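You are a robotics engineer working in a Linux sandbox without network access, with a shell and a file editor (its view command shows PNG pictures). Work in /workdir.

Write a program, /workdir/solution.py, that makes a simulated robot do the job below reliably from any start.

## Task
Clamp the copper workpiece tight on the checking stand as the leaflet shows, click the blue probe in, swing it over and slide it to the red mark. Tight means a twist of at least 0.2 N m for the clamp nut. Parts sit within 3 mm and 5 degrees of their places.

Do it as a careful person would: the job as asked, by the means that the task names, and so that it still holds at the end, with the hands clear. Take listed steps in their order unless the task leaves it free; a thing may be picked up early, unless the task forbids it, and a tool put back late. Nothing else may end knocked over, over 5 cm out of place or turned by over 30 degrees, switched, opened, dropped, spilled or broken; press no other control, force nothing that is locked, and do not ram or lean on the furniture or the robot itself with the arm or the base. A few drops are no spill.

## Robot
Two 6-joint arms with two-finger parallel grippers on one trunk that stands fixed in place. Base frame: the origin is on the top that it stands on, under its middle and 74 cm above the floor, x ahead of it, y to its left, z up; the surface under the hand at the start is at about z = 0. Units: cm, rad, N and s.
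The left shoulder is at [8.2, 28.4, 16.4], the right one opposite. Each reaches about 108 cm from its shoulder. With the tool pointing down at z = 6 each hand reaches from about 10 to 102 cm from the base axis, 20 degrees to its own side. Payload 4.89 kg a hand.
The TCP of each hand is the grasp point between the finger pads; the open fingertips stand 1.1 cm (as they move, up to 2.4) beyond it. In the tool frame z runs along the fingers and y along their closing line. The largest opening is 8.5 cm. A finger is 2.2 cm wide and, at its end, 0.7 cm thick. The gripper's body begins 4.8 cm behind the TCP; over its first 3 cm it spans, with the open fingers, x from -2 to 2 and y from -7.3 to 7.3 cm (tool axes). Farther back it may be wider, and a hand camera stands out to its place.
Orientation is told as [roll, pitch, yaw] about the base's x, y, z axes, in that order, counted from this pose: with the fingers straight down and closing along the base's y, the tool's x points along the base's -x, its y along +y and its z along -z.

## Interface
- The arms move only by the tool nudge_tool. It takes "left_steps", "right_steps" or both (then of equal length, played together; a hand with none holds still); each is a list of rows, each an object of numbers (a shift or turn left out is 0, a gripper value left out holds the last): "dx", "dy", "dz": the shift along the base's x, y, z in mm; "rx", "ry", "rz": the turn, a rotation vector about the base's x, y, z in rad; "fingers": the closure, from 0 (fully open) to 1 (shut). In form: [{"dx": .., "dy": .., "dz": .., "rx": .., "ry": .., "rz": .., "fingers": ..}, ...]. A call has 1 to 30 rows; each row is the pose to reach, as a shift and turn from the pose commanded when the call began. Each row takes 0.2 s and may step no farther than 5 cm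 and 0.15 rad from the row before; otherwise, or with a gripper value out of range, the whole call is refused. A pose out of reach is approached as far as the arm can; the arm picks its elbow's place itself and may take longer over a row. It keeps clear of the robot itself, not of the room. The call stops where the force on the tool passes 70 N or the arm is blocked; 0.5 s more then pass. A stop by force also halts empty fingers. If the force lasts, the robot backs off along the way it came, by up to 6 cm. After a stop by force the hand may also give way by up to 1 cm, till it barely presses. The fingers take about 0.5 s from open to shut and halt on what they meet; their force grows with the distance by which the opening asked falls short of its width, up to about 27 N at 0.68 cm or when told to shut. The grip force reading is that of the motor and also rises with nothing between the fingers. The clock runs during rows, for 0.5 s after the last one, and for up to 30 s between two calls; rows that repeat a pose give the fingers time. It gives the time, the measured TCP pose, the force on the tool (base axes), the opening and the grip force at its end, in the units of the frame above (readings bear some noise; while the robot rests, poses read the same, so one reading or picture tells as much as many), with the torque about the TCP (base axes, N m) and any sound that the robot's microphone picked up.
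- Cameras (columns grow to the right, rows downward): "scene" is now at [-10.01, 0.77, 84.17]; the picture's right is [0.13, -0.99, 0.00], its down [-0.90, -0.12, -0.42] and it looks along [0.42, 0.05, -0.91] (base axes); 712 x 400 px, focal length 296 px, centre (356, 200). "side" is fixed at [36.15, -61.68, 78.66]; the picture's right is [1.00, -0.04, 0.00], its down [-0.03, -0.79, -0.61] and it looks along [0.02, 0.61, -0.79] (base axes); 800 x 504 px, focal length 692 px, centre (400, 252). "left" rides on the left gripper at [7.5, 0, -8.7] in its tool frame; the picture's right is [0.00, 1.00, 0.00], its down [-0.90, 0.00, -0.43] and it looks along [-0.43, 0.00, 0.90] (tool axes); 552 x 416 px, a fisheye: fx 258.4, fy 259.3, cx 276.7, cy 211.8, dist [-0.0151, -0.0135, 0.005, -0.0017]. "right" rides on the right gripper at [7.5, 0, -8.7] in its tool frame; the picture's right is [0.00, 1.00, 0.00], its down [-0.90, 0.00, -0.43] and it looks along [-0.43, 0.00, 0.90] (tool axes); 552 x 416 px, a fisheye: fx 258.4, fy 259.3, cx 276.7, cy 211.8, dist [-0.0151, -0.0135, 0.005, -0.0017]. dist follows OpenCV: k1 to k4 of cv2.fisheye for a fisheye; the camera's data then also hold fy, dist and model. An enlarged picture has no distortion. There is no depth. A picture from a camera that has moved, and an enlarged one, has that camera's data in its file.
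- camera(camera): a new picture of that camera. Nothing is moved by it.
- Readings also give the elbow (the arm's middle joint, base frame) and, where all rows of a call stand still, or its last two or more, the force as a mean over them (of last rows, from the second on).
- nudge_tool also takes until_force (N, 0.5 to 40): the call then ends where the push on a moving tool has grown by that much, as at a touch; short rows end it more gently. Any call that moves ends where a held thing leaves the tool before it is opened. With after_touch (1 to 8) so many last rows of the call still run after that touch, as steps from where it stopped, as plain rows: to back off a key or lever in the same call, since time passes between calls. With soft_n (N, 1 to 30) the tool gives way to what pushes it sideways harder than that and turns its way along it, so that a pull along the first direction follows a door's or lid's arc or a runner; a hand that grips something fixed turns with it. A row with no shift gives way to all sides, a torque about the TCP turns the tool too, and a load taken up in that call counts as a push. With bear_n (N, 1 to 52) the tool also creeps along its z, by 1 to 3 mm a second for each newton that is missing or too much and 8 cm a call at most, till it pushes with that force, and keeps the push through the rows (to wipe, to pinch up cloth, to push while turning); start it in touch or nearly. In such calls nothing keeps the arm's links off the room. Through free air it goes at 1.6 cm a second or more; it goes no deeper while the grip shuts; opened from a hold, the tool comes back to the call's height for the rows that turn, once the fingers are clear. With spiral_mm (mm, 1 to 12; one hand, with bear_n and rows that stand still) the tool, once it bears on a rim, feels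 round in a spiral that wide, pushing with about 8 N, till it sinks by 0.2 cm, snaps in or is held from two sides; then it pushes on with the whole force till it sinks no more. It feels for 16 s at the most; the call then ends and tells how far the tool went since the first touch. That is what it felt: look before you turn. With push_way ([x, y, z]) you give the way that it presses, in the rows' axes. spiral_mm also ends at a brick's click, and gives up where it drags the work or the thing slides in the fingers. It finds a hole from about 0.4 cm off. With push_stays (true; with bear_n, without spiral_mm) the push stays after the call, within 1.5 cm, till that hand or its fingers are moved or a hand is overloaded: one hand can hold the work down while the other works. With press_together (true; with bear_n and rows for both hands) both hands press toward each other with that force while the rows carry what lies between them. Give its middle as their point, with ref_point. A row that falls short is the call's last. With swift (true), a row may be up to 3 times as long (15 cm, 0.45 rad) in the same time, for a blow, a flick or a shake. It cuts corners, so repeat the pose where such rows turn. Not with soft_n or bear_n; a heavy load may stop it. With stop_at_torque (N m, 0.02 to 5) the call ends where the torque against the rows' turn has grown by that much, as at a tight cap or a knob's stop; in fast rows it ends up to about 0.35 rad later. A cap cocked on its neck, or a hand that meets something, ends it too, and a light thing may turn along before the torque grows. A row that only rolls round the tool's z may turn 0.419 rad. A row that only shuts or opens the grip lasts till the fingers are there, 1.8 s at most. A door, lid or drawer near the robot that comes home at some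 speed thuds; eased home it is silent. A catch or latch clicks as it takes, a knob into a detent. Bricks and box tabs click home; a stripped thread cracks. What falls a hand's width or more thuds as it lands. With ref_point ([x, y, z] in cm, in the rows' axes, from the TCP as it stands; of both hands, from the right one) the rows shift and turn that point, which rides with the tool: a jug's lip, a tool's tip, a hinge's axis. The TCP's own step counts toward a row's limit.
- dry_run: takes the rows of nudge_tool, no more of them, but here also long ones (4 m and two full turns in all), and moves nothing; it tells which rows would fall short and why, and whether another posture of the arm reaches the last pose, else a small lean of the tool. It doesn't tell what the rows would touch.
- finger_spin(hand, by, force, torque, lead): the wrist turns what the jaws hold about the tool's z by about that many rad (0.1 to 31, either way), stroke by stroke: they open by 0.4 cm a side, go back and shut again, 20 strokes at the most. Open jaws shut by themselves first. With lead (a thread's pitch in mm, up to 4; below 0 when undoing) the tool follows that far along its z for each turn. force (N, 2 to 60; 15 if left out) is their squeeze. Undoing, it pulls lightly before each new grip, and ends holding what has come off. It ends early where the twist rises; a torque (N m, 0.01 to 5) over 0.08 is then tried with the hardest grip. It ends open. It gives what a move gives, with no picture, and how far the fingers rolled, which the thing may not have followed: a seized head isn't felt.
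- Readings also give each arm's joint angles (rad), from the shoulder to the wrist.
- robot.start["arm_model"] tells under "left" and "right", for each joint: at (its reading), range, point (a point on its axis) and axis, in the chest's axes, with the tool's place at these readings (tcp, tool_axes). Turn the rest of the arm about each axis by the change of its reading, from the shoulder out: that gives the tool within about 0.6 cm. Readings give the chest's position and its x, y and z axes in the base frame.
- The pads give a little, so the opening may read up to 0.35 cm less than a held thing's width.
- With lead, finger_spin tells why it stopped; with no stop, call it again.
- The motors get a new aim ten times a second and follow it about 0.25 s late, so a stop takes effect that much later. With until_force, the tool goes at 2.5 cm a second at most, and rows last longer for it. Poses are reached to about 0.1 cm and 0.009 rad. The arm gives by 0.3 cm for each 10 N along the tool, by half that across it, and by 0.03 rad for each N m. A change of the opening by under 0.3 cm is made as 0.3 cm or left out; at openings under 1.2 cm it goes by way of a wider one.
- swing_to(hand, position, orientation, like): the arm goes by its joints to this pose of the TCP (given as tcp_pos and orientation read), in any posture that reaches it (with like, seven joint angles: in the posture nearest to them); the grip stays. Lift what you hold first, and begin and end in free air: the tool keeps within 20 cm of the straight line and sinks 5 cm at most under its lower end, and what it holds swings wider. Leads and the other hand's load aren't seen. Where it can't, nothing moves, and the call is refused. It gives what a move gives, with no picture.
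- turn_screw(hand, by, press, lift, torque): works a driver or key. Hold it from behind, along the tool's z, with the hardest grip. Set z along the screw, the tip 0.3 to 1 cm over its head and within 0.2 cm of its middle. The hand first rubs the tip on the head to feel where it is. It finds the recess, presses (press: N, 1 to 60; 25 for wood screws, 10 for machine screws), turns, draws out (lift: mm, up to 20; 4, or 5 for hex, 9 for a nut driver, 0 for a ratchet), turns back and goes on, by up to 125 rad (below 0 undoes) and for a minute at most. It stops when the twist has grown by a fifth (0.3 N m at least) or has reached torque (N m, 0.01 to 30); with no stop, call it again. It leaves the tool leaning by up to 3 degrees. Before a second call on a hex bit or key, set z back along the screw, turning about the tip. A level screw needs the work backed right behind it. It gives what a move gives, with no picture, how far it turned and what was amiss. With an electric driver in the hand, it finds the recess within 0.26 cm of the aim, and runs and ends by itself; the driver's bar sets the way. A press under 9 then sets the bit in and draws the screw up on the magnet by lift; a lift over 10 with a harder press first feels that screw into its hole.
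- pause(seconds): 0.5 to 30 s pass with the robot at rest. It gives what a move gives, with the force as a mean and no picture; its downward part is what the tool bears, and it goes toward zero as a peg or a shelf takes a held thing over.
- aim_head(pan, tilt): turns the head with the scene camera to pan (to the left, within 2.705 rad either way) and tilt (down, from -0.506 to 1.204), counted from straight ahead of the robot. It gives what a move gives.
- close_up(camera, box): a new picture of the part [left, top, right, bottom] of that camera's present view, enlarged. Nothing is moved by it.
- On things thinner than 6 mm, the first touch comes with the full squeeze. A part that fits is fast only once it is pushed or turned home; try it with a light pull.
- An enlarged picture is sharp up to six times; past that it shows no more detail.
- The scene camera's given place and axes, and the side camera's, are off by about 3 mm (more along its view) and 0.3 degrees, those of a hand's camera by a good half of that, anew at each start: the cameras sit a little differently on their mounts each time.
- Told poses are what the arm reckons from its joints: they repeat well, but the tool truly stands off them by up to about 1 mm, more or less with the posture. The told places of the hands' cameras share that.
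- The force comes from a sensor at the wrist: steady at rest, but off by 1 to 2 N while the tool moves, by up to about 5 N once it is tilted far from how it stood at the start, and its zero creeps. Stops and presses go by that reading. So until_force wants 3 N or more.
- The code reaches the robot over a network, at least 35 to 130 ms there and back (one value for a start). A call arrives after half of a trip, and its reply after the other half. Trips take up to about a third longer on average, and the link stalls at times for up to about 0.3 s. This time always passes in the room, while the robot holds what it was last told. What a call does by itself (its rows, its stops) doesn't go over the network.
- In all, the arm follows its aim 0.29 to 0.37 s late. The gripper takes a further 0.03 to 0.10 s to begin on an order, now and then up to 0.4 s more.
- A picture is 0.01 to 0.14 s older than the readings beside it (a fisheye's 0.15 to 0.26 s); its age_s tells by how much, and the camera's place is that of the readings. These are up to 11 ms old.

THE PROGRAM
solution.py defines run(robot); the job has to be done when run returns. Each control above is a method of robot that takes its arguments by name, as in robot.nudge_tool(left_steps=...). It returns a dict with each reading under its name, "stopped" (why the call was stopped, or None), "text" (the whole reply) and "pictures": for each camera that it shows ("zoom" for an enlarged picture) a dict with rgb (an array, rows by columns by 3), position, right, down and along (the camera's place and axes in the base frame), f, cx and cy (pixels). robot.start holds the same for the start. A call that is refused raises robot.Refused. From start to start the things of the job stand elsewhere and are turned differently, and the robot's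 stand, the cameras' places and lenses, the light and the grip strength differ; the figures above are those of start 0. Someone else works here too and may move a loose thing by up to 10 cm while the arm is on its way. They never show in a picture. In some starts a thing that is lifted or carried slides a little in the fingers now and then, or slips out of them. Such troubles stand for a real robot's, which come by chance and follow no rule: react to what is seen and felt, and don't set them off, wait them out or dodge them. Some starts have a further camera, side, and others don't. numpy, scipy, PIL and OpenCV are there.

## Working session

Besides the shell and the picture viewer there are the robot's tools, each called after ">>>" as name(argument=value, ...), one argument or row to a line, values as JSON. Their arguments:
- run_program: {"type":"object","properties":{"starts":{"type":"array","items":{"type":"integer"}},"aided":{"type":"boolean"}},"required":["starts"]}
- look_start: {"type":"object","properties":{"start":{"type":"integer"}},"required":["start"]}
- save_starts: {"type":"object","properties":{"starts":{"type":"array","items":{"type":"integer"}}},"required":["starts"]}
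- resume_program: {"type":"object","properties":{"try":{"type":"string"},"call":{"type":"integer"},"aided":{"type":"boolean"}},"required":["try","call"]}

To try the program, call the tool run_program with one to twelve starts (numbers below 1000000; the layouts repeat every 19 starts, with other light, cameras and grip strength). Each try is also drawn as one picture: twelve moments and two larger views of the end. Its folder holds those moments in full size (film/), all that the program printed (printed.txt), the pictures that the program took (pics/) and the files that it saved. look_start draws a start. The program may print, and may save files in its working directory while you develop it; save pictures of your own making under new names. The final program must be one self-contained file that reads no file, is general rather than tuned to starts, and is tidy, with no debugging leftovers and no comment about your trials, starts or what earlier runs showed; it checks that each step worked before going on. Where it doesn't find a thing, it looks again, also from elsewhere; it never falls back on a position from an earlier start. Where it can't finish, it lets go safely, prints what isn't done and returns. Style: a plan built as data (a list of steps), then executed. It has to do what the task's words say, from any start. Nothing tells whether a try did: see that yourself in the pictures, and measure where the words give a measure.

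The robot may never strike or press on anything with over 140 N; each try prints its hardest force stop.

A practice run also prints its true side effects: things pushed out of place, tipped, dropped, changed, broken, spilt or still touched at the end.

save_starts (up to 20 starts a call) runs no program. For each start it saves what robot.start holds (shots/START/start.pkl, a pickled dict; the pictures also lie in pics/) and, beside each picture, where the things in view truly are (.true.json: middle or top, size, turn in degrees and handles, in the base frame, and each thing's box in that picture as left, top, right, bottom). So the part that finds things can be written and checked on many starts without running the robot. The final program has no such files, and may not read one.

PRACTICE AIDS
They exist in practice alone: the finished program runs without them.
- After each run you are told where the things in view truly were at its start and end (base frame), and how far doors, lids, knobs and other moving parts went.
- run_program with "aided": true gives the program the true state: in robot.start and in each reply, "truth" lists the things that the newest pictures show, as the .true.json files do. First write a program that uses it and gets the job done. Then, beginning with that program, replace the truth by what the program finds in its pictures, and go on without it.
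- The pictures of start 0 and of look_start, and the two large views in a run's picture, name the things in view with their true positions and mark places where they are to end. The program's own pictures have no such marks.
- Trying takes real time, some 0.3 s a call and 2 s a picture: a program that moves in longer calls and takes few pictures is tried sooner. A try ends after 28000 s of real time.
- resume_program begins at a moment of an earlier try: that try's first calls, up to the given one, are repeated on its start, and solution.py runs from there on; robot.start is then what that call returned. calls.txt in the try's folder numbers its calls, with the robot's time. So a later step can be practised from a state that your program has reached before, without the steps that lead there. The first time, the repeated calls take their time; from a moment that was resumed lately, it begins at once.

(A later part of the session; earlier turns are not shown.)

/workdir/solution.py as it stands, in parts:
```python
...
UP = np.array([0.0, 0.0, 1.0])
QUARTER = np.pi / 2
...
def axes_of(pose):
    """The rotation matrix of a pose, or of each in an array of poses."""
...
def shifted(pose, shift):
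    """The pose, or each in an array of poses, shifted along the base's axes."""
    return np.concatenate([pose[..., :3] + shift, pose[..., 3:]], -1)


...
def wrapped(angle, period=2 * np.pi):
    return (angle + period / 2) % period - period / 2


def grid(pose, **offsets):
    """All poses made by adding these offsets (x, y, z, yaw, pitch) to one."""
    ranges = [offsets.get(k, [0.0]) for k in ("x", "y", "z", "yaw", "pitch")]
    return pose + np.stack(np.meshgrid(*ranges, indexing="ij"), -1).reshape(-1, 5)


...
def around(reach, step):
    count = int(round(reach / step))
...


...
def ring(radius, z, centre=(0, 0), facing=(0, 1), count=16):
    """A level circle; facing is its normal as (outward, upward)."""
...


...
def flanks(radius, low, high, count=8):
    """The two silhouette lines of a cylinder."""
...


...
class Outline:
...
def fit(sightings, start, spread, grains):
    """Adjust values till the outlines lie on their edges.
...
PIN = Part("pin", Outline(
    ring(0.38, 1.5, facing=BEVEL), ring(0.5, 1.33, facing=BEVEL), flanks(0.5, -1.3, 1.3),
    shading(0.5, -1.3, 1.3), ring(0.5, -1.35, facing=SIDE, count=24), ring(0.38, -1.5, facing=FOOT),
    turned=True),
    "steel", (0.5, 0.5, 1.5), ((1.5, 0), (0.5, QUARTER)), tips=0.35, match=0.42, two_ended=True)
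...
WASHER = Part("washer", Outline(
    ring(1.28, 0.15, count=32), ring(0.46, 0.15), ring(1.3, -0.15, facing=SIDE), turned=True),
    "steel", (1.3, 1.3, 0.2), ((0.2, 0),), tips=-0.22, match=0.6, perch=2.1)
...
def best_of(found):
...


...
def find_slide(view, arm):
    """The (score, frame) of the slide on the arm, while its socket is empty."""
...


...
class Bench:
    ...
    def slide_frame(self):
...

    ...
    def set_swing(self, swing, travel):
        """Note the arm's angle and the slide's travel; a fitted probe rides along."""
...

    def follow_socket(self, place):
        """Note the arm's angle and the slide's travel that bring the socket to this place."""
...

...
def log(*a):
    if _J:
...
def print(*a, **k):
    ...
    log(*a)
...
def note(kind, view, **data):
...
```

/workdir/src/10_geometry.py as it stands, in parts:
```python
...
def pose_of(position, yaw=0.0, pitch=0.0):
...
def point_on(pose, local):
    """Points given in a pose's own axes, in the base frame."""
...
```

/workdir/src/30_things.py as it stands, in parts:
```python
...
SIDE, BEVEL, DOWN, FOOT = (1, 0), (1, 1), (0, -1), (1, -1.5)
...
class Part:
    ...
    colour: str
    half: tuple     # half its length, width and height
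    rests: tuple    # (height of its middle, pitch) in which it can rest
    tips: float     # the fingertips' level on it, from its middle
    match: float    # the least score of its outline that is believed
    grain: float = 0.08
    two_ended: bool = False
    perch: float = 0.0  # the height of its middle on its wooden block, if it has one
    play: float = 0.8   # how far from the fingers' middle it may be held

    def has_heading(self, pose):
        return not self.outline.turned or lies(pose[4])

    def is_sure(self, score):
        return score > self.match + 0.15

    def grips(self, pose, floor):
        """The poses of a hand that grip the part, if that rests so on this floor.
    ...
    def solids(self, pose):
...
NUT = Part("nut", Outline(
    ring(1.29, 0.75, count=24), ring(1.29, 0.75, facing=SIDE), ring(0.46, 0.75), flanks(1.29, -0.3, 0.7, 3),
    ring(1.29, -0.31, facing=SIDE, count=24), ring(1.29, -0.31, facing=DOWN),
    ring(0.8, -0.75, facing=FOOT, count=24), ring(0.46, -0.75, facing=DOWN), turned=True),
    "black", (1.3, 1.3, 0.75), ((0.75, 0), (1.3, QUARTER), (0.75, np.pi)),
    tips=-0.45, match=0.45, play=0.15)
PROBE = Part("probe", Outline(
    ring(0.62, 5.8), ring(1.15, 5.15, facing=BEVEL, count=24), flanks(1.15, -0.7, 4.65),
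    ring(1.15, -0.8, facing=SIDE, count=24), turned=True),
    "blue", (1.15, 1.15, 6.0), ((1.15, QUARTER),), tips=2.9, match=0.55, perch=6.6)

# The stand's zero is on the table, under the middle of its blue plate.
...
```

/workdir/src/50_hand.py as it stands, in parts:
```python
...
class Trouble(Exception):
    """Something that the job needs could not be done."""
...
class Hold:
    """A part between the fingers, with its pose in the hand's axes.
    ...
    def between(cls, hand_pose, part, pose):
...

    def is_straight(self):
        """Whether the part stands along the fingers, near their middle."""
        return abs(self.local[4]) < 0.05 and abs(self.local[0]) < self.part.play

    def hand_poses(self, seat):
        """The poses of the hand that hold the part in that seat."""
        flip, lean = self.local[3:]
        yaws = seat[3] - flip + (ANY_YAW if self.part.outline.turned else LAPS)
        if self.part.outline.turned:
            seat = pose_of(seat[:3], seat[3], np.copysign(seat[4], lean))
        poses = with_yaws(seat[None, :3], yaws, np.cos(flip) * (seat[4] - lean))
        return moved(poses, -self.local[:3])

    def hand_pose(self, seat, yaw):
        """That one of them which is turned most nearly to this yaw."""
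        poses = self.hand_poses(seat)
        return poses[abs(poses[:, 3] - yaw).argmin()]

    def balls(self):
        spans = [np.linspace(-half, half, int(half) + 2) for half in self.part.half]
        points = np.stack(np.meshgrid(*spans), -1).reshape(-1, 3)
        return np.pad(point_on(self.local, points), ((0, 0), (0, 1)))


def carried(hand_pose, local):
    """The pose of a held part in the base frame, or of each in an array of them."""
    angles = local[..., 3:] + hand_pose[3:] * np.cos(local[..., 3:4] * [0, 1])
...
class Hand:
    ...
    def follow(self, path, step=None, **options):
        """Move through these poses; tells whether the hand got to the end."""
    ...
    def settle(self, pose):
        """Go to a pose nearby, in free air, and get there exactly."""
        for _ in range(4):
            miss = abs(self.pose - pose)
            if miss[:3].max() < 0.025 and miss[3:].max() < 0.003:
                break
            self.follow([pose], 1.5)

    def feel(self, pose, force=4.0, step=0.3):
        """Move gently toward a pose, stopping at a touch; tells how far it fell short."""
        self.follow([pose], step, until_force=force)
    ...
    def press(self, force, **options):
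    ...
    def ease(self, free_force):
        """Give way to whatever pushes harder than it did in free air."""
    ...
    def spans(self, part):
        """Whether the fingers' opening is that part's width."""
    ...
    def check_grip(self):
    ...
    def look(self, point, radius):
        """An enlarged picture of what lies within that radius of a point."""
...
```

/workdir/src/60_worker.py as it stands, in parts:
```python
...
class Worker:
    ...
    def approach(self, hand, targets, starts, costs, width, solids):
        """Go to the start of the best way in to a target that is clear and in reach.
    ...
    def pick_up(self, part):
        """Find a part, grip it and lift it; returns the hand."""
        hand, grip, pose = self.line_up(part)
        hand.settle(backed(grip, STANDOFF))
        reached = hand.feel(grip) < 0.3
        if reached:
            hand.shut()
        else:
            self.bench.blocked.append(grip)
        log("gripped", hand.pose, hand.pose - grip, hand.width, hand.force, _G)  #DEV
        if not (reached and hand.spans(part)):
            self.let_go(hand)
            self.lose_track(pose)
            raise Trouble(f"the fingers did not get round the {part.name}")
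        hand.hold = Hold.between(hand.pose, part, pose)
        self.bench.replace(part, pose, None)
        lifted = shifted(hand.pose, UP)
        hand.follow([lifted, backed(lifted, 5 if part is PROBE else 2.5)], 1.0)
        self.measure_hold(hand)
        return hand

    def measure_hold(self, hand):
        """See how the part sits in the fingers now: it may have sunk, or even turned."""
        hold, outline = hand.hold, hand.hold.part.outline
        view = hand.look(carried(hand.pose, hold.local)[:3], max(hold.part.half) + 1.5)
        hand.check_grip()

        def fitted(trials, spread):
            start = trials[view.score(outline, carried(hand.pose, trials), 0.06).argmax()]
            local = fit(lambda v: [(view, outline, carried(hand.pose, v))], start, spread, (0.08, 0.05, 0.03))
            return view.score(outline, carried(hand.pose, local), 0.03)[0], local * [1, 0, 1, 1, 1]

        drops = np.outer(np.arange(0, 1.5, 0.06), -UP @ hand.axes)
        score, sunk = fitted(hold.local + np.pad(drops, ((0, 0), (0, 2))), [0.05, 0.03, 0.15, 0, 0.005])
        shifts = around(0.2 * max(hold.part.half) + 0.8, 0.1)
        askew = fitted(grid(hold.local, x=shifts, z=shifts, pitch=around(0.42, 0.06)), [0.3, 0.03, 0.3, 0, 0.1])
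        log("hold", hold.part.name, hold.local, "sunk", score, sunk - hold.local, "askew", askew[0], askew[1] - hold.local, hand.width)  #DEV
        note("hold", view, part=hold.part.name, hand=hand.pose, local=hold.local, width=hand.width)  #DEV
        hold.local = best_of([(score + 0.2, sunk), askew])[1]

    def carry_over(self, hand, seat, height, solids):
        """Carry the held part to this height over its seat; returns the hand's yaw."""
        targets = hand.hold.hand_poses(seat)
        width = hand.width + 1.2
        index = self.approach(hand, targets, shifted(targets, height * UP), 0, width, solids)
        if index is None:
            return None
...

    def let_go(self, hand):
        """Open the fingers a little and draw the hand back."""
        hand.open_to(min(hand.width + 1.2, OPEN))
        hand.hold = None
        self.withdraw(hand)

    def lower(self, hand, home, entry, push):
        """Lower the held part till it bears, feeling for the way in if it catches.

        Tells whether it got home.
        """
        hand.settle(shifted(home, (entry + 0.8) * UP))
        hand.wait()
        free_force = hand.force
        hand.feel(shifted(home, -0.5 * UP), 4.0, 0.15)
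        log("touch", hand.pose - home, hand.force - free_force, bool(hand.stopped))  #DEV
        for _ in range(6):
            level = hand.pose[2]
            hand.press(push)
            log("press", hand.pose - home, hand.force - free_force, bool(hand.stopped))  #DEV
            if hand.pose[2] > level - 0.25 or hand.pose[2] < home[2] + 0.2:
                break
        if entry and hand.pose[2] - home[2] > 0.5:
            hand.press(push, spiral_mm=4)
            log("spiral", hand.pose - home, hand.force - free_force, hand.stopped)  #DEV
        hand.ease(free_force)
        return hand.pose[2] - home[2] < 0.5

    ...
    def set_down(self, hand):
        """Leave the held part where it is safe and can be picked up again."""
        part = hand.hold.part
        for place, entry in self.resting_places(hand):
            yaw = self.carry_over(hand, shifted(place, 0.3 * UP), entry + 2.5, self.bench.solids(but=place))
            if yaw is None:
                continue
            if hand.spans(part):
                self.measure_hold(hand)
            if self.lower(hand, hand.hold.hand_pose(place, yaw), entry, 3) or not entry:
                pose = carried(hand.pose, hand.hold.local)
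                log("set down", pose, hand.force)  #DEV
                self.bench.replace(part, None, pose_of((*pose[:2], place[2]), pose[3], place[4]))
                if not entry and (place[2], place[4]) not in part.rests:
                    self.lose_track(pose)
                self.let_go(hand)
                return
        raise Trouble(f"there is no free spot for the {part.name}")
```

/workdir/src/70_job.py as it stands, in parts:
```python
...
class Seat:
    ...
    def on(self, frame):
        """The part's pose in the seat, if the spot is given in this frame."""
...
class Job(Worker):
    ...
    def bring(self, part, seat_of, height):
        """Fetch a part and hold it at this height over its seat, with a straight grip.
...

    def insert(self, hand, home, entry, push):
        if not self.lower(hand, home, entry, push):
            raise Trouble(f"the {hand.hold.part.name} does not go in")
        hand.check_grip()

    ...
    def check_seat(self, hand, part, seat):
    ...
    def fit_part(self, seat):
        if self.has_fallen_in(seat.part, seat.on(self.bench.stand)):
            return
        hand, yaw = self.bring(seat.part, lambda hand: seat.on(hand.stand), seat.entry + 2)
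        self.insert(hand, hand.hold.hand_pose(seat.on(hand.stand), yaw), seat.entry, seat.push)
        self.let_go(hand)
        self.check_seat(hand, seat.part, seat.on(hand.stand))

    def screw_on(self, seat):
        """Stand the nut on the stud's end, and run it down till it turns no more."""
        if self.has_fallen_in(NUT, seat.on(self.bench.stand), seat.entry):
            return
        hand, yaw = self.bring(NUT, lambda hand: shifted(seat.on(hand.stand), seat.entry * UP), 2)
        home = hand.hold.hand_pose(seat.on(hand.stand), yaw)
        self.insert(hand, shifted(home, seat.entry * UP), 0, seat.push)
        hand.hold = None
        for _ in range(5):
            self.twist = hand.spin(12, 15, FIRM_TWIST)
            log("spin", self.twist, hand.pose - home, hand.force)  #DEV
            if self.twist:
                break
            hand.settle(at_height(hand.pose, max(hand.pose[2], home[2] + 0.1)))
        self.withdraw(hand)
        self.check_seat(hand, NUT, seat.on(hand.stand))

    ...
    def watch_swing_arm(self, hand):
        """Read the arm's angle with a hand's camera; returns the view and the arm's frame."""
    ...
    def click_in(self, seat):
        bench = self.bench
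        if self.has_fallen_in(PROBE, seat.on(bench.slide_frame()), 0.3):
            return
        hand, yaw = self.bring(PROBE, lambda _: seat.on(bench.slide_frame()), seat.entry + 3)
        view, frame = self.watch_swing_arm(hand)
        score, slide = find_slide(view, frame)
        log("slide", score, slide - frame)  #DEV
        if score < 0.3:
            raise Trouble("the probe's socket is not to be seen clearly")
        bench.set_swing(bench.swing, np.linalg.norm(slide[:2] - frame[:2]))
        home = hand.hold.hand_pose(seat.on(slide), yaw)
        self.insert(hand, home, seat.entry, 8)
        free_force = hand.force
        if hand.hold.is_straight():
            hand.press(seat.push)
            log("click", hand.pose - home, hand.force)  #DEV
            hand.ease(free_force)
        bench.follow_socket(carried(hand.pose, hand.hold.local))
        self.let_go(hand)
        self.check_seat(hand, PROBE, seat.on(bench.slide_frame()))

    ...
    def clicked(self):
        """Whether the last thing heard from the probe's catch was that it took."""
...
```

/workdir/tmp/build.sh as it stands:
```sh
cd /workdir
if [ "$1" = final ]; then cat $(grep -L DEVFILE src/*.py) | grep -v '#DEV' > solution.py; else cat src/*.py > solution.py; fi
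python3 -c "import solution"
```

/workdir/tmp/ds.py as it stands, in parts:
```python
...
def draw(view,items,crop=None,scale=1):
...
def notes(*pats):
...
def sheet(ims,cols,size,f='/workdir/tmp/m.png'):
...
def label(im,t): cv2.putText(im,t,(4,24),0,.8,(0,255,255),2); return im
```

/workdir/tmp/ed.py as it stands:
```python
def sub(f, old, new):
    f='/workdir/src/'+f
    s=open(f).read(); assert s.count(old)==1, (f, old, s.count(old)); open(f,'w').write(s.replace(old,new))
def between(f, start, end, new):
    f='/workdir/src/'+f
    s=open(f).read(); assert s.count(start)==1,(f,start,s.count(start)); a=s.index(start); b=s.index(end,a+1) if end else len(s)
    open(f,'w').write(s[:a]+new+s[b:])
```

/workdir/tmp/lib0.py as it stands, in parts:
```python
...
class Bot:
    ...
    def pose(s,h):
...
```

```bash
cd /workdir; cat > tmp/e1.py <<'EOF'
import sys; sys.path.insert(0,'tmp')
from ed import *
sub('30_things.py','''    play: float = 0.8   # how far from the fingers' middle it may be held
''','''    play: tuple = (0.8, 0.05)   # how far off the fingers' middle and how askew it may be held
    detail: Outline = None      # what shows of it in the fingers, if that is more
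''')
sub('30_things.py','tips=-0.45, match=0.45, play=0.15)','tips=-0.45, match=0.45, play=(0.15, 0.05))')
sub('30_things.py','''tips=2.9, match=0.55, perch=6.6)
''','''tips=2.9, match=0.55, perch=6.6, play=(6.0, QUARTER),
    detail=Outline(
        ring(0.43, 6.05), ring(0.62, 5.53, facing=SIDE), ring(0.99, 5.53), flanks(1.15, -0.4, 4.65),
        *(ring(1.15, z, facing=SIDE, count=24) for z in (5.24, -0.55)),
        *(ring(1.15, z, facing=(1, -0.3)) for z in (0.68, 1.18, 1.68)),
        flanks(0.6, -4.4, -2.6, 4), ring(0.6, -4.5, facing=SIDE, count=32), turned=True))
''')
between('50_hand.py','    def is_straight(self):','    def hand_poses(self, seat):','''    def is_straight(self):
        """Whether the part stands well enough along the fingers to be fitted."""
        return (abs(self.local[[0, 4]]) < self.part.play).all()

    def seen_in(self, view, hand_pose):
        """The part's pose in the fingers as a view shows it: it may have sunk, or even turned."""
        outline = self.part.detail or self.part.outline

        def best_trial(trials):
            return best_of(zip(view.score(outline, carried(hand_pose, trials), 0.06), trials))

        def fitted(start, spread):
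            local = fit(lambda v: [(view, outline, carried(hand_pose, v))], start, spread, (0.07, 0.05, 0.03))
            return view.score(outline, carried(hand_pose, local), 0.03)[0], local * [1, 0, 1, 1, 1]

        drops = np.outer(np.arange(0, 1.5, 0.06), -UP @ axes_of(hand_pose))
        _, start = best_trial(self.local + np.pad(drops, ((0, 0), (0, 2))))
        score, sunk = fitted(start, [0.05, 0.05, 0.15, 0, 0.005])
        shifts = around(0.15 * max(self.part.half) + 0.8, 0.1)
        trials = sorted((best_trial(grid(self.local, x=shifts, z=shifts, pitch=[lean]))
                         for lean in around(0.54, 0.03)), key=lambda pair: -pair[0])
        askew = [fitted(start, [0.3, 0.05, 0.3, 0, 0.1]) for _, start in trials[:8]]
        log("hold", self.part.name, self.local, "sunk", score, sunk - self.local, "askew", best_of(askew)[0], best_of(askew)[1] - self.local)  #DEV
        return best_of([(1.25 * score, sunk), *askew])[1]

''')
sub('50_hand.py','''            if miss[:3].max() < 0.025 and miss[3:].max() < 0.003:
                break
            self.follow([pose], 1.5)
''','''            if miss[:3].max() < 0.025 and miss[3:].max() < 0.003:
                break
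            self.follow([pose], 1.0, until_force=15)
            if self.stopped:
                raise Trouble(f"the {self.name} hand has met something")
''')
between('60_worker.py','    def measure_hold(self, hand):','    def let_go(self, hand):','''    def measure_hold(self, hand):
        """See how the part sits in the fingers now."""
        hold = hand.hold
        view = hand.look(carried(hand.pose, hold.local)[:3], max(hold.part.half) + 1.5)
        note("hold", view, part=hold.part.name, hand=hand.pose, local=hold.local, width=hand.width)  #DEV
        if hand.spans(hold.part):
            hold.local = hold.seen_in(view, hand.pose)

    def carry_over(self, hand, seat, height, solids):
        """Carry the held part to this height over its seat, allowing for how it has slid.

        Returns the hand's pose for the part in the seat, or None.
        """
        for _ in range(3):
            targets = hand.hold.hand_poses(seat)
            index = self.approach(hand, targets, shifted(targets, height * UP), 0, hand.width + 1.2, solids)
            if index is None:
                break
            self.measure_hold(hand)
            home = hand.hold.hand_pose(seat, targets[index, 3])
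            if np.linalg.norm((home - targets[index]) * [1, 1, 1, 5, 5]) < 0.5:
                return home
        return None

''')
sub('60_worker.py','''        self.measure_hold(hand)
        return hand

    def measure_hold''','''        self.measure_hold(hand)
        hand.check_grip()
        return hand

    def measure_hold''')
sub('60_worker.py','return hand.pose[2] - home[2] < 0.5','return abs(hand.pose[2] - home[2]) < 0.5')
sub('60_worker.py','''            yaw = self.carry_over(hand, shifted(place, 0.3 * UP), entry + 2.5, self.bench.solids(but=place))
            if yaw is None:
                continue
            if hand.spans(part):
                self.measure_hold(hand)
            if self.lower(hand, hand.hold.hand_pose(place, yaw), entry, 3) or not entry:
''','''            home = self.carry_over(hand, shifted(place, 0.3 * UP), entry + 2.5, self.bench.solids(but=place))
            if home is not None and (self.lower(hand, shifted(home, -0.3 * UP), entry, 3) or not entry):
''')
between('70_job.py','        for _ in range(6):\n            hand = self.pick_up(part)','    def insert(self','''        for _ in range(6):
            hand = self.pick_up(part)
            if hand.hold.is_straight():
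                home = self.carry_over(hand, seat_of(hand), height, self.bench.solids())
                hand.check_grip()
                if home is not None and hand.hold.is_straight():
                    return hand, home
            self.set_down(hand)
        raise Trouble(f"the {part.name} cannot be held straight over its place")

''')
sub('70_job.py','''        hand, yaw = self.bring(seat.part, lambda hand: seat.on(hand.stand), seat.entry + 2)
        self.insert(hand, hand.hold.hand_pose(seat.on(hand.stand), yaw), seat.entry, seat.push)
''','''        hand, home = self.bring(seat.part, lambda hand: seat.on(hand.stand), seat.entry + 2)
        self.insert(hand, home, seat.entry, seat.push)
''')
sub('70_job.py','''        hand, yaw = self.bring(NUT, lambda hand: shifted(seat.on(hand.stand), seat.entry * UP), 2)
        home = hand.hold.hand_pose(seat.on(hand.stand), yaw)
        self.insert(hand, shifted(home, seat.entry * UP), 0, seat.push)
''','''        hand, start = self.bring(NUT, lambda hand: shifted(seat.on(hand.stand), seat.entry * UP), 2)
        self.insert(hand, start, 0, seat.push)
''')
sub('70_job.py','log("spin", self.twist, hand.pose - home, hand.force)','log("spin", self.twist, hand.pose - start, hand.force)')
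sub('70_job.py','max(hand.pose[2], home[2] + 0.1)','max(hand.pose[2], start[2] - seat.entry + 0.1)')
between('70_job.py','        hand, yaw = self.bring(PROBE','        self.let_go(hand)\n        self.check_seat(hand, PROBE','''        hand, home = self.bring(PROBE, lambda _: seat.on(bench.slide_frame()), seat.entry + 3)
        view, frame = self.watch_swing_arm(hand)
        score, slide = find_slide(view, frame)
        log("slide", score, slide - frame)  #DEV
        if score < 0.3:
            raise Trouble("the probe's socket is not to be seen clearly")
        bench.set_swing(bench.swing, np.linalg.norm(slide[:2] - frame[:2]))
        self.insert(hand, hand.hold.hand_pose(seat.on(slide), home[3]), seat.entry, 8)
        free_force = hand.force
        hand.press(seat.push)
        log("click", hand.pose - home, hand.force)  #DEV
        hand.ease(free_force)
        if not self.clicked():
            self.measure_hold(hand)
            miss = carried(hand.pose, hand.hold.local) - seat.on(slide)
            if np.linalg.norm(miss * [1, 1, 1, 0, 8]) > 0.7:
                raise Trouble("the probe has missed its socket")
        bench.follow_socket(carried(hand.pose, hand.hold.local))
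''')
EOF
python tmp/e1.py; sh tmp/build.sh; cat > tmp/t_hold2.py <<'EOF'
import sys,time; sys.path[:0]=['.','tmp']
from ds import *
import solution as S
from solution import *
L=[]
S.log=lambda *a:L.append(a)
for n in notes(*sys.argv[1:]):
    if n['kind']=='hold':
        T=[t for t in n['truth'] if t['name'].endswith(n['part'].name)]
        if not T: continue
        t=min(T,key=lambda t:np.linalg.norm(np.array(t['centre'])-n['hand'][:3]))
        loc=(np.array(t['centre'])-n['hand'][:3])@axes_of(n['hand'])
        new=Hold(n['part'],n['local']).seen_in(n['view'],n['hand']); a=L[-1]
        tilt=np.degrees(abs(wrapped(carried(n['hand'],new)[4]))); err=(new[:3]-loc)[[0,2]]
        dt=abs(tilt-t['tilt']); dt=min(dt,abs(180-tilt-t['tilt'])) if n['part'].two_ended else dt
        if a[7]>1.12*a[4] or abs(err).max()>0.22 or dt>2.5:
            print(n['run'],n['call'],n['part'].name,'sunk %.2f askew %.2f'%(a[4],a[7]),'ASKEW' if a[7]>1.25*a[4] else '',a[8][[0,2,4]],'err',err,'tilt %.0f'%tilt,t['tilt'],flush=True)
print(len(L))
EOF
(OMP_NUM_THREADS=1 timeout 560 python tmp/t_hold2.py '039*' '040_start4[57]' > tmp/a.txt 2>&1 &  OMP_NUM_THREADS=1 timeout 560 python tmp/t_hold2.py '041*' '040_start4[89]' > tmp/b.txt 2>&1; wait); cat tmp/a.txt tmp/b.txt
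```

```text
039_start45 119 pin sunk 0.34 askew 0.51 ASKEW [-1.    0.27  0.27] err [-0.86  0.27] tilt 16 1
039_start45 158 workpiece sunk 0.69 askew 0.79  [-0.18  0.19  0.02] err [0.06 0.01] tilt 1 0
039_start45 246 washer sunk 0.52 askew 0.93 ASKEW [-0.22  0.63 -0.61] err [0.07 0.02] tilt 34 28
039_start46 377 pin sunk 0.53 askew 0.62  [ 0.48 -0.73  0.05] err [ 0.06 -0.02] tilt 0 0
039_start51 87 pin sunk 0.64 askew 0.54  [-1.24  0.36  0.03] err [-0.22  0.25] tilt 0 1
039_start51 237 washer sunk 0.69 askew 0.80  [ 0.2  -0.28 -0.08] err [0.15 0.01] tilt 0 0
039_start54 203 workpiece sunk 0.67 askew 0.78  [-0.18  0.22  0.02] err [ 0.1  -0.01] tilt 0 1
040_start45 157 workpiece sunk 0.65 askew 0.78  [-0.21  0.29  0.02] err [ 0.17 -0.07] tilt 0 0
040_start47 122 pin sunk 0.50 askew 0.57  [-0.81  1.23 -0.28] err [-0.07  0.13] tilt 90 90
040_start47 241 workpiece sunk 0.69 askew 0.77  [-0.32  0.38  0.04] err [ 0.1  -0.23] tilt 0 0
040_start47 270 washer sunk 0.62 askew 0.46  [-0.63  1.08  0.12] err [0.03 0.03] tilt 0 3
040_start47 275 washer sunk 0.71 askew 0.71  [ 0.03 -0.15  0.02] err [ 0.05 -0.01] tilt 0 3
77
041_start59 247 pin sunk 0.24 askew 0.77 ASKEW [-0.14 -0.1   0.01] err [-0.08 -0.13] tilt 1 178
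041_start59 314 pin sunk 0.66 askew 0.79  [ 1.05 -1.3  -0.16] err [-0.04  0.05] tilt 90 89
041_start59 320 pin sunk 0.33 askew 0.74 ASKEW [ 0.82 -1.45 -0.16] err [ 0.74 -1.38] tilt 9 1
041_start59 427 workpiece sunk 0.31 askew 0.54 ASKEW [ 0.03  0.28 -0.06] err [0.15 0.37] tilt 3 177
041_start59 432 workpiece sunk 0.58 askew 0.58  [-0.04  0.03  0.  ] err [0.1  0.37] tilt 0 180
041_start59 460 workpiece sunk 0.31 askew 0.47 ASKEW [-0.01  0.28  0.06] err [0.08 0.31] tilt 3 177
041_start59 467 workpiece sunk 0.39 askew 0.50 ASKEW [-0.32  0.54  0.02] err [-0.22  0.66] tilt 1 177
041_start59 482 workpiece sunk 0.36 askew 0.47 ASKEW [ 0.17 -0.24  0.05] err [0.32 0.14] tilt 3 176
041_start59 513 workpiece sunk 0.38 askew 0.46  [-0.37  0.21  0.07] err [0.35 0.24] tilt 1 177
041_start59 518 workpiece sunk 0.32 askew 0.47 ASKEW [-0.45 -0.08  0.08] err [-0.02  0.12] tilt 5 177
041_start59 533 workpiece sunk 0.35 askew 0.49 ASKEW [-0.33  0.13  0.08] err [0.03 0.23] tilt 4 176
041_start59 561 workpiece sunk 0.35 askew 0.46 ASKEW [-0.28  0.12  0.08] err [0.03 0.13] tilt 5 176
041_start59 566 workpiece sunk 0.35 askew 0.50 ASKEW [-0.35 -0.15  0.09] err [-0.08  0.15] tilt 5 177
041_start59 582 workpiece sunk 0.32 askew 0.43 ASKEW [-0.26 -0.04  0.07] err [0.05 0.21] tilt 4 177
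041_start59 609 workpiece sunk 0.35 askew 0.44 ASKEW [-0.31  0.2   0.07] err [-0.   0.2] tilt 4 177
041_start59 614 workpiece sunk 0.30 askew 0.50 ASKEW [-0.59  0.44 -0.  ] err [-0.22  0.64] tilt 0 178
041_start59 630 workpiece sunk 0.34 askew 0.46 ASKEW [-0.29 -0.04  0.09] err [0.06 0.14] tilt 5 177
041_start59 657 workpiece sunk 0.41 askew 0.49  [-0.43  0.25  0.06] err [0.43 0.22] tilt 1 177
041_start59 662 workpiece sunk 0.31 askew 0.49 ASKEW [-0.6   0.44  0.  ] err [-0.25  0.68] tilt 0 177
041_start59 678 workpiece sunk 0.38 askew 0.47  [-0.38  0.03  0.04] err [0.38 0.18] tilt 0 178
041_start59 705 workpiece sunk 0.36 askew 0.50 ASKEW [-0.32  0.14  0.07] err [0.06 0.24] tilt 4 177
041_start60 217 pin sunk 0.47 askew 0.43  [-0.74  1.05 -0.24] err [ 0.17 -0.13] tilt 0 177
041_start60 385 washer sunk 0.55 askew 0.62  [ 0.32 -0.16  0.13] err [-0.03 -0.22] tilt 0 11
041_start60 390 washer sunk 0.63 askew 0.69  [ 0.73 -0.77  0.11] err [ 0.09 -0.19] tilt 0 11
041_start60 470 nut sunk 0.53 askew 0.65  [ 0.24 -0.41  0.08] err [ 0.12 -0.03] tilt 180 180
041_start60 545 nut sunk 0.69 askew 0.74  [-0.03 -0.13  0.05] err [ 0.15 -0.3 ] tilt 0 1
041_start60 686 probe sunk 0.34 askew 0.44 ASKEW [-0.39  0.05  0.07] err [ 0.08 -0.01] tilt 4 5
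041_start60 691 probe sunk 0.38 askew 0.53 ASKEW [-0.95  0.15  0.13] err [0.03 0.  ] tilt 7 7
041_start62 242 pin sunk 0.55 askew 0.63  [ 0.49 -0.78  0.06] err [-0.03 -0.01] tilt 0 1
041_start62 361 workpiece sunk 0.31 askew 0.58 ASKEW [ 0.07  0.28 -0.06] err [0.01 0.28] tilt 3 177
041_start62 366 workpiece sunk 0.59 askew 0.59  [0.02 0.02 0.  ] err [0.03 0.34] tilt 0 180
041_start62 393 workpiece sunk 0.25 askew 0.47 ASKEW [0.02 0.31 0.06] err [0.01 0.37] tilt 3 177
041_start62 400 workpiece sunk 0.49 askew 0.50  [ 0.02 -0.01 -0.  ] err [-0.02  0.31] tilt 0 180
041_start62 427 workpiece sunk 0.31 askew 0.59 ASKEW [ 0.05  0.33 -0.05] err [0.04 0.35] tilt 3 177
041_start62 432 workpiece sunk 0.61 askew 0.61  [ 0.   -0.05 -0.  ] err [0.   0.38] tilt 0 180
041_start62 459 workpiece sunk 0.25 askew 0.44 ASKEW [-0.01  0.33  0.06] err [-0.03  0.33] tilt 3 176
041_start62 466 workpiece sunk 0.23 askew 0.53 ASKEW [0.15 0.08 0.09] err [0.19 0.08] tilt 5 177
041_start62 471 workpiece sunk 0.48 askew 0.49  [-0.41  0.99 -0.13] err [0.18 0.15] tilt 0 179
041_start62 499 workpiece sunk 0.36 askew 0.53 ASKEW [ 0.21  0.16 -0.05] err [0.15 0.21] tilt 3 177
041_start62 506 workpiece sunk 0.37 askew 0.65 ASKEW [ 0.28  0.04 -0.05] err [0.16 0.24] tilt 3 177
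041_start62 511 workpiece sunk 0.66 askew 0.66  [ 0.03 -0.02  0.  ] err [0.12 0.2 ] tilt 0 179
041_start62 538 workpiece sunk 0.33 askew 0.57 ASKEW [ 0.07  0.29 -0.05] err [-0.01  0.36] tilt 3 177
041_start62 543 workpiece sunk 0.58 askew 0.58  [-0.03 -0.05 -0.01] err [-0.06  0.28] tilt 0 180
041_start62 572 workpiece sunk 0.23 askew 0.46 ASKEW [0.06 0.32 0.05] err [-0.01  0.4 ] tilt 3 177
041_start62 579 workpiece sunk 0.49 askew 0.51  [-0.18  0.28 -0.04] err [0.02 0.27] tilt 0 180
041_start62 584 workpiece sunk 0.50 askew 0.51  [ 0.03 -0.02  0.01] err [0.06 0.26] tilt 0 180
041_start62 611 workpiece sunk 0.36 askew 0.55 ASKEW [ 0.14  0.23 -0.05] err [0.07 0.31] tilt 3 176
041_start62 618 workpiece sunk 0.36 askew 0.60 ASKEW [ 0.06  0.35 -0.08] err [-0.08  0.49] tilt 4 176
041_start62 623 workpiece sunk 0.68 askew 0.70  [ 0.19 -0.26  0.02] err [0.11 0.31] tilt 0 179
041_start62 649 workpiece sunk 0.24 askew 0.46 ASKEW [0.08 0.3  0.06] err [-0.04  0.37] tilt 3 177
041_start62 656 workpiece sunk 0.45 askew 0.45  [-0.01  0.04 -0.  ] err [-0.03  0.34] tilt 0 179
041_start62 684 workpiece sunk 0.24 askew 0.46 ASKEW [0.08 0.32 0.06] err [-0.05  0.41] tilt 3 177
041_start62 689 workpiece sunk 0.47 askew 0.47  [ 0.01 -0.02 -0.  ] err [-0.04  0.31] tilt 0 180
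041_start62 716 workpiece sunk 0.20 askew 0.42 ASKEW [-0.6   0.59  0.02] err [-0.25  0.6 ] tilt 1 177
041_start62 721 workpiece sunk 0.45 askew 0.44  [-0.02  0.16 -0.02] err [-0.15  0.66] tilt 0 177
041_start62 746 workpiece sunk 0.36 askew 0.61 ASKEW [ 0.04  0.31 -0.05] err [-0.    0.41] tilt 3 177
041_start62 751 workpiece sunk 0.60 askew 0.60  [ 0.01 -0.04 -0.  ] err [-0.01  0.3 ] tilt 0 180
041_start62 776 workpiece sunk 0.24 askew 0.46 ASKEW [0.09 0.29 0.05] err [-0.    0.36] tilt 3 177
041_start62 783 workpiece sunk 0.22 askew 0.52 ASKEW [0.05 0.57 0.02] err [-0.15  0.67] tilt 1 177
041_start62 798 workpiece sunk 0.36 askew 0.58 ASKEW [ 0.02 -0.08  0.16] err [-0.07  0.41] tilt 9 170
041_start62 827 workpiece sunk 0.46 askew 0.57  [-0.12  0.2  -0.06] err [0.19 0.09] tilt 1 176
041_start62 834 workpiece sunk 0.64 askew 0.68  [-0.11  0.27 -0.04] err [0.24 0.1 ] tilt 1 177
041_start62 862 washer sunk 0.62 askew 0.63  [ 0.35 -0.43 -0.11] err [-0.03  0.03] tilt 0 3
041_start62 999 nut sunk 0.45 askew 0.65 ASKEW [-0.29  0.25  0.57] err [ 0.09 -0.25] tilt 148 149
041_start62 1026 nut sunk 0.27 askew 0.82 ASKEW [-0.17  0.16  0.52] err [ 0.31 -0.39] tilt 120 121
040_start48 155 workpiece sunk 0.62 askew 0.70  [ 0.14 -0.16 -0.01] err [0.07 0.  ] tilt 0 0
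040_start48 230 nut sunk 0.56 askew 0.70  [ 0.05 -0.02  0.05] err [0.09 0.06] tilt 0 0
040_start49 191 workpiece sunk 0.63 askew 0.71  [-0.24  0.31  0.03] err [ 0.03 -0.14] tilt 0 0
132
```

```bash
cd /workdir; cat > tmp/t_hold3.py <<'EOF'
import sys,time; sys.path[:0]=['.','tmp']
from ds import *
import solution as S
from solution import *
L=[]
S.log=lambda *a:L.append(a)
want={('039_start45',119),('041_start59',320),('041_start59',247),('041_start59',314),('039_start46',377),('041_start60',217)}
ims=[]
for n in notes('039_start4[56]','041_start59','041_start60'):
    if n['kind']=='hold' and (n['run'],n['call']) in want:
        T=[t for t in n['truth'] if t['name'].endswith(n['part'].name)]
        t=min(T,key=lambda t:np.linalg.norm(np.array(t['centre'])-n['hand'][:3]))
        loc=(np.array(t['centre'])-n['hand'][:3])@axes_of(n['hand'])
        new=Hold(n['part'],n['local']).seen_in(n['view'],n['hand']); a=L[-1]
        print(n['run'],n['call'],n['hand'],n['local'],loc,new)
        im=draw(n['view'],[(PIN.outline,carried(n['hand'],new))])
        ims.append(label(im,'%s %d'%(n['run'],n['call'])))
sheet(ims,3,520)
EOF
OMP_NUM_THREADS=1 timeout 500 python tmp/t_hold3.py
```

```text
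039_start45 119 [33.19 -0.72  8.28 -1.19 -0.  ] [-0.02  0.   -2.77  0.    0.01] [-0.15 -0.04 -2.78] [-1.01 -0.   -2.51  0.    0.28]
039_start46 377 [32.97 -5.75  8.24 -1.2  -0.  ] [-0.02 -0.   -2.78  0.    0.  ] [-0.05  0.05 -2.74] [ 0.02 -0.   -2.76  0.    0.  ]
041_start59 247 [21.53 -8.51  5.58  0.77  1.03] [-0.07 -0.   -2.53  0.   -1.02] [-0.14  0.06 -2.5 ] [-0.22 -0.   -2.63  0.   -1.01]
041_start59 314 [ 29.1  -13.56   8.01   0.72  -0.39] [ 0.13  0.   -2.5   0.   -1.18] [ 0.32 -0.09 -2.52] [ 0.27 -0.   -2.47  0.   -1.17]
041_start59 320 [21.2  -8.25  5.51  0.97  1.18] [ 0.27 -0.   -2.47  0.   -1.17] [ 0.36 -0.05 -2.54] [ 1.1  -0.   -3.92  0.   -1.33]
041_start60 217 [18.89 -4.19  5.79 -1.03 -0.77] [ 0.42  0.   -2.51  0.    0.77] [ 0.32 -0.02 -2.52] [ 0.49  0.   -2.66  0.    0.77]
```

View /workdir/tmp/m.png

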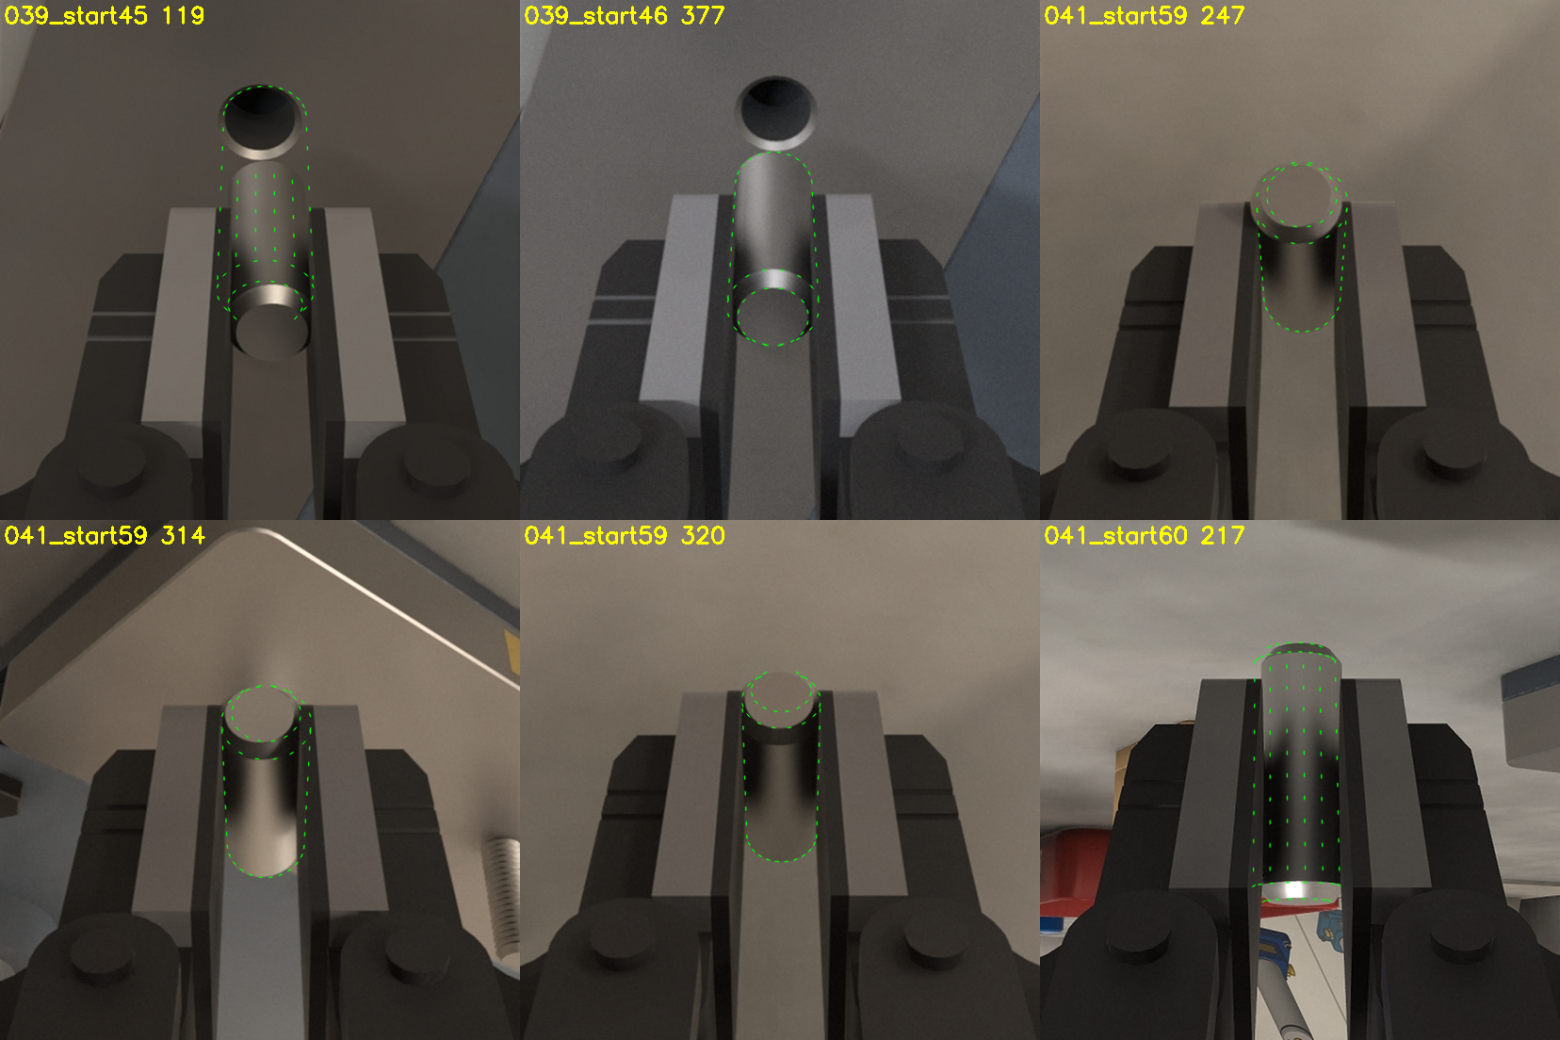

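```bash
cd /workdir; cat > tmp/e1.py <<'EOF'
import sys; sys.path.insert(0,'tmp')
from ed import *
between('50_hand.py','    def seen_in(self, view, hand_pose):','    def hand_poses(self, seat):','''    def pivoted(self, pitch):
        """The part's pose, if it has turned to that pitch about the spot where it is pinched."""
        pinch, flip = -1.7 * UP, self.local[3]
        turned = pose_of(pinch, 0, (pitch - self.local[4]) * np.cos(flip))
        return pose_of(point_on(turned, self.local[:3] - pinch), flip, pitch)

    def seen_in(self, view, hand_pose):
        """The part's pose in the fingers as a view shows it: it may have sunk, or even turned."""
        outline = self.part.detail or self.part.outline

        def best(trials, grain, toll):
            strays = np.linalg.norm((trials - self.pivoted(trials[0, 4]))[:, :3], axis=1)
            return best_of(zip(view.score(outline, carried(hand_pose, trials), grain) - toll * strays, trials))

        def fitted(start, spread, toll):
            local = fit(lambda v: [(view, outline, carried(hand_pose, v))], start, spread, (0.07, 0.05, 0.03))
            return best(local[None], 0.03, toll)

        drops = np.outer(np.arange(0, 1.5, 0.06), -UP @ axes_of(hand_pose))
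        _, start = best(self.local + np.pad(drops, ((0, 0), (0, 2))), 0.06, 0)
        score, sunk = fitted(start, [0.05, 0.05, 0.15, 0, 0.005], 0)
        trials = [best(grid(self.pivoted(pitch), x=around(1, 0.1), z=around(1.2, 0.1)), 0.06, 0.2)
                  for pitch in self.local[4] + around(0.6, 0.03)]
        askew = [fitted(start, [0.2, 0.05, 0.2, 0, 0.05], 0.2)
                 for _, start in sorted(trials, key=lambda pair: -pair[0])[:8]]
        log("hold", self.part.name, self.local, "sunk", score, sunk - self.local, "askew", best_of(askew)[0], best_of(askew)[1] - self.local)  #DEV
        return best_of([(1.2 * score, sunk), *askew])[1] * [1, 0, 1, 1, 1]

''')
EOF
python tmp/e1.py; sh tmp/build.sh; sed -i "s/1.25\*a\[4\]/1.2*a[4]/; s/1.12\*a\[4\]/1.1*a[4]/; s/        if not T: continue/        if not T or n['part'] is WORKPIECE and T[0]['tilt']>90: continue/" tmp/t_hold2.py
(OMP_NUM_THREADS=1 timeout 560 python tmp/t_hold2.py '039*' '040_start4[57]' '040_start5*' > tmp/a.txt 2>&1 &  OMP_NUM_THREADS=1 timeout 560 python tmp/t_hold2.py '041*' '040_start4[89]' > tmp/b.txt 2>&1; wait); cat tmp/a.txt tmp/b.txt
```

```text
039_start45 246 washer sunk 0.52 askew 0.89 ASKEW [-0.12  0.48 -0.58] err [ 0.17 -0.13] tilt 33 28
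039_start51 87 pin sunk 0.64 askew 0.36  [-0.76  0.27  0.57] err [-0.22  0.25] tilt 0 1
039_start51 232 washer sunk 0.67 askew 0.74  [ 0.14 -0.17 -0.07] err [ 0.13 -0.02] tilt 0 2
040_start47 241 workpiece sunk 0.69 askew 0.67  [-0.13  0.12  0.02] err [ 0.1  -0.23] tilt 0 0
040_start47 270 washer sunk 0.62 askew 0.54  [ 0.24 -0.15 -0.01] err [0.03 0.03] tilt 0 3
040_start47 275 washer sunk 0.71 askew 0.71  [-0.   -0.15 -0.06] err [ 0.05 -0.01] tilt 0 3
040_start47 346 nut sunk 0.50 askew 0.63 ASKEW [ 0.04 -0.06  0.06] err [-0.07 -0.09] tilt 3 0
040_start53 182 washer sunk 0.64 askew 0.62  [ 0.17 -0.12  0.  ] err [ 0.03 -0.12] tilt 0 3
040_start53 213 nut sunk 0.45 askew 0.58 ASKEW [ 0.04 -0.03  0.05] err [ 0.05 -0.06] tilt 3 1
040_start53 218 nut sunk 0.49 askew 0.54  [-0.06  0.03  0.04] err [ 0.16 -0.2 ] tilt 0 1
103
041_start59 247 pin sunk 0.24 askew 0.74 ASKEW [-0.1  -0.16  0.01] err [-0.04 -0.19] tilt 1 178
041_start59 320 pin sunk 0.33 askew 0.66 ASKEW [-0.01 -0.22  0.  ] err [-0.1  -0.15] tilt 0 1
041_start60 217 pin sunk 0.47 askew 0.46  [ 0.09 -0.16 -0.02] err [ 0.17 -0.13] tilt 0 177
041_start60 385 washer sunk 0.55 askew 0.55  [ 0.17 -0.02  0.1 ] err [-0.03 -0.22] tilt 0 11
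041_start60 390 washer sunk 0.63 askew 0.60  [ 0.2  -0.15  0.12] err [ 0.09 -0.19] tilt 0 11
041_start60 545 nut sunk 0.69 askew 0.71  [-0.05 -0.09  0.06] err [ 0.15 -0.3 ] tilt 0 1
041_start60 686 probe sunk 0.34 askew 0.42 ASKEW [-0.25 -0.03  0.06] err [ 0.22 -0.09] tilt 3 5
041_start60 691 probe sunk 0.38 askew 0.43  [-0.94  0.14  0.13] err [ 0.93 -0.24] tilt 0 7
041_start62 862 washer sunk 0.62 askew 0.57  [ 0.13 -0.05  0.01] err [-0.03  0.03] tilt 0 3
041_start62 999 nut sunk 0.45 askew 0.57 ASKEW [-0.29  0.24  0.57] err [ 0.09 -0.26] tilt 148 149
041_start62 1026 nut sunk 0.27 askew 0.75 ASKEW [-0.16  0.16  0.52] err [ 0.32 -0.4 ] tilt 120 121
040_start48 196 washer sunk 0.68 askew 0.77  [ 0.2  -0.2  -0.07] err [ 0.16 -0.05] tilt 0 1
040_start48 230 nut sunk 0.56 askew 0.69 ASKEW [ 0.05 -0.02  0.05] err [0.08 0.  ] tilt 3 0
040_start48 235 nut sunk 0.52 askew 0.58  [-0.03 -0.04  0.05] err [ 0.09 -0.12] tilt 0 1
81
```

```bash
cd /workdir; cat > tmp/t_dims.py <<'EOF'
import sys,time; sys.path[:0]=['.','tmp']
from ds import *
from solution import *
N=[n for n in notes('039*','040*') if n['kind']=='hold']
for n in N:
    T=[t for t in n['truth'] if t['name'].endswith(n['part'].name)]
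    t=min(T,key=lambda t:np.linalg.norm(np.array(t['centre'])-n['hand'][:3]))
    n['t']=t; n['loc']=(np.array(t['centre'])-n['hand'][:3])@axes_of(n['hand'])
ims=[]
for part in (NUT,WASHER,PIN):
    S=[n for n in N if n['part'] is part and n['t']['tilt']<2 and abs(n['hand'][4])<.05 and abs(n['local'][4])<.05]
    for n in S[1:12:5]:
        o=part.outline
        l=fit(lambda v:[(n['view'],o,carried(n['hand'],v))],[*n['loc'],0,0],[.1,.1,.03,0,0],(.05,.03))
        im=draw(n['view'],[(o,carried(n['hand'],l))],scale=2); h,w=im.shape[:2]
        ims.append(im[h//5:-h//5,w//5:-w//5])
sheet(ims,3,520)
EOF
OMP_NUM_THREADS=1 timeout 500 python tmp/t_dims.py
```

```text
(no output)
```

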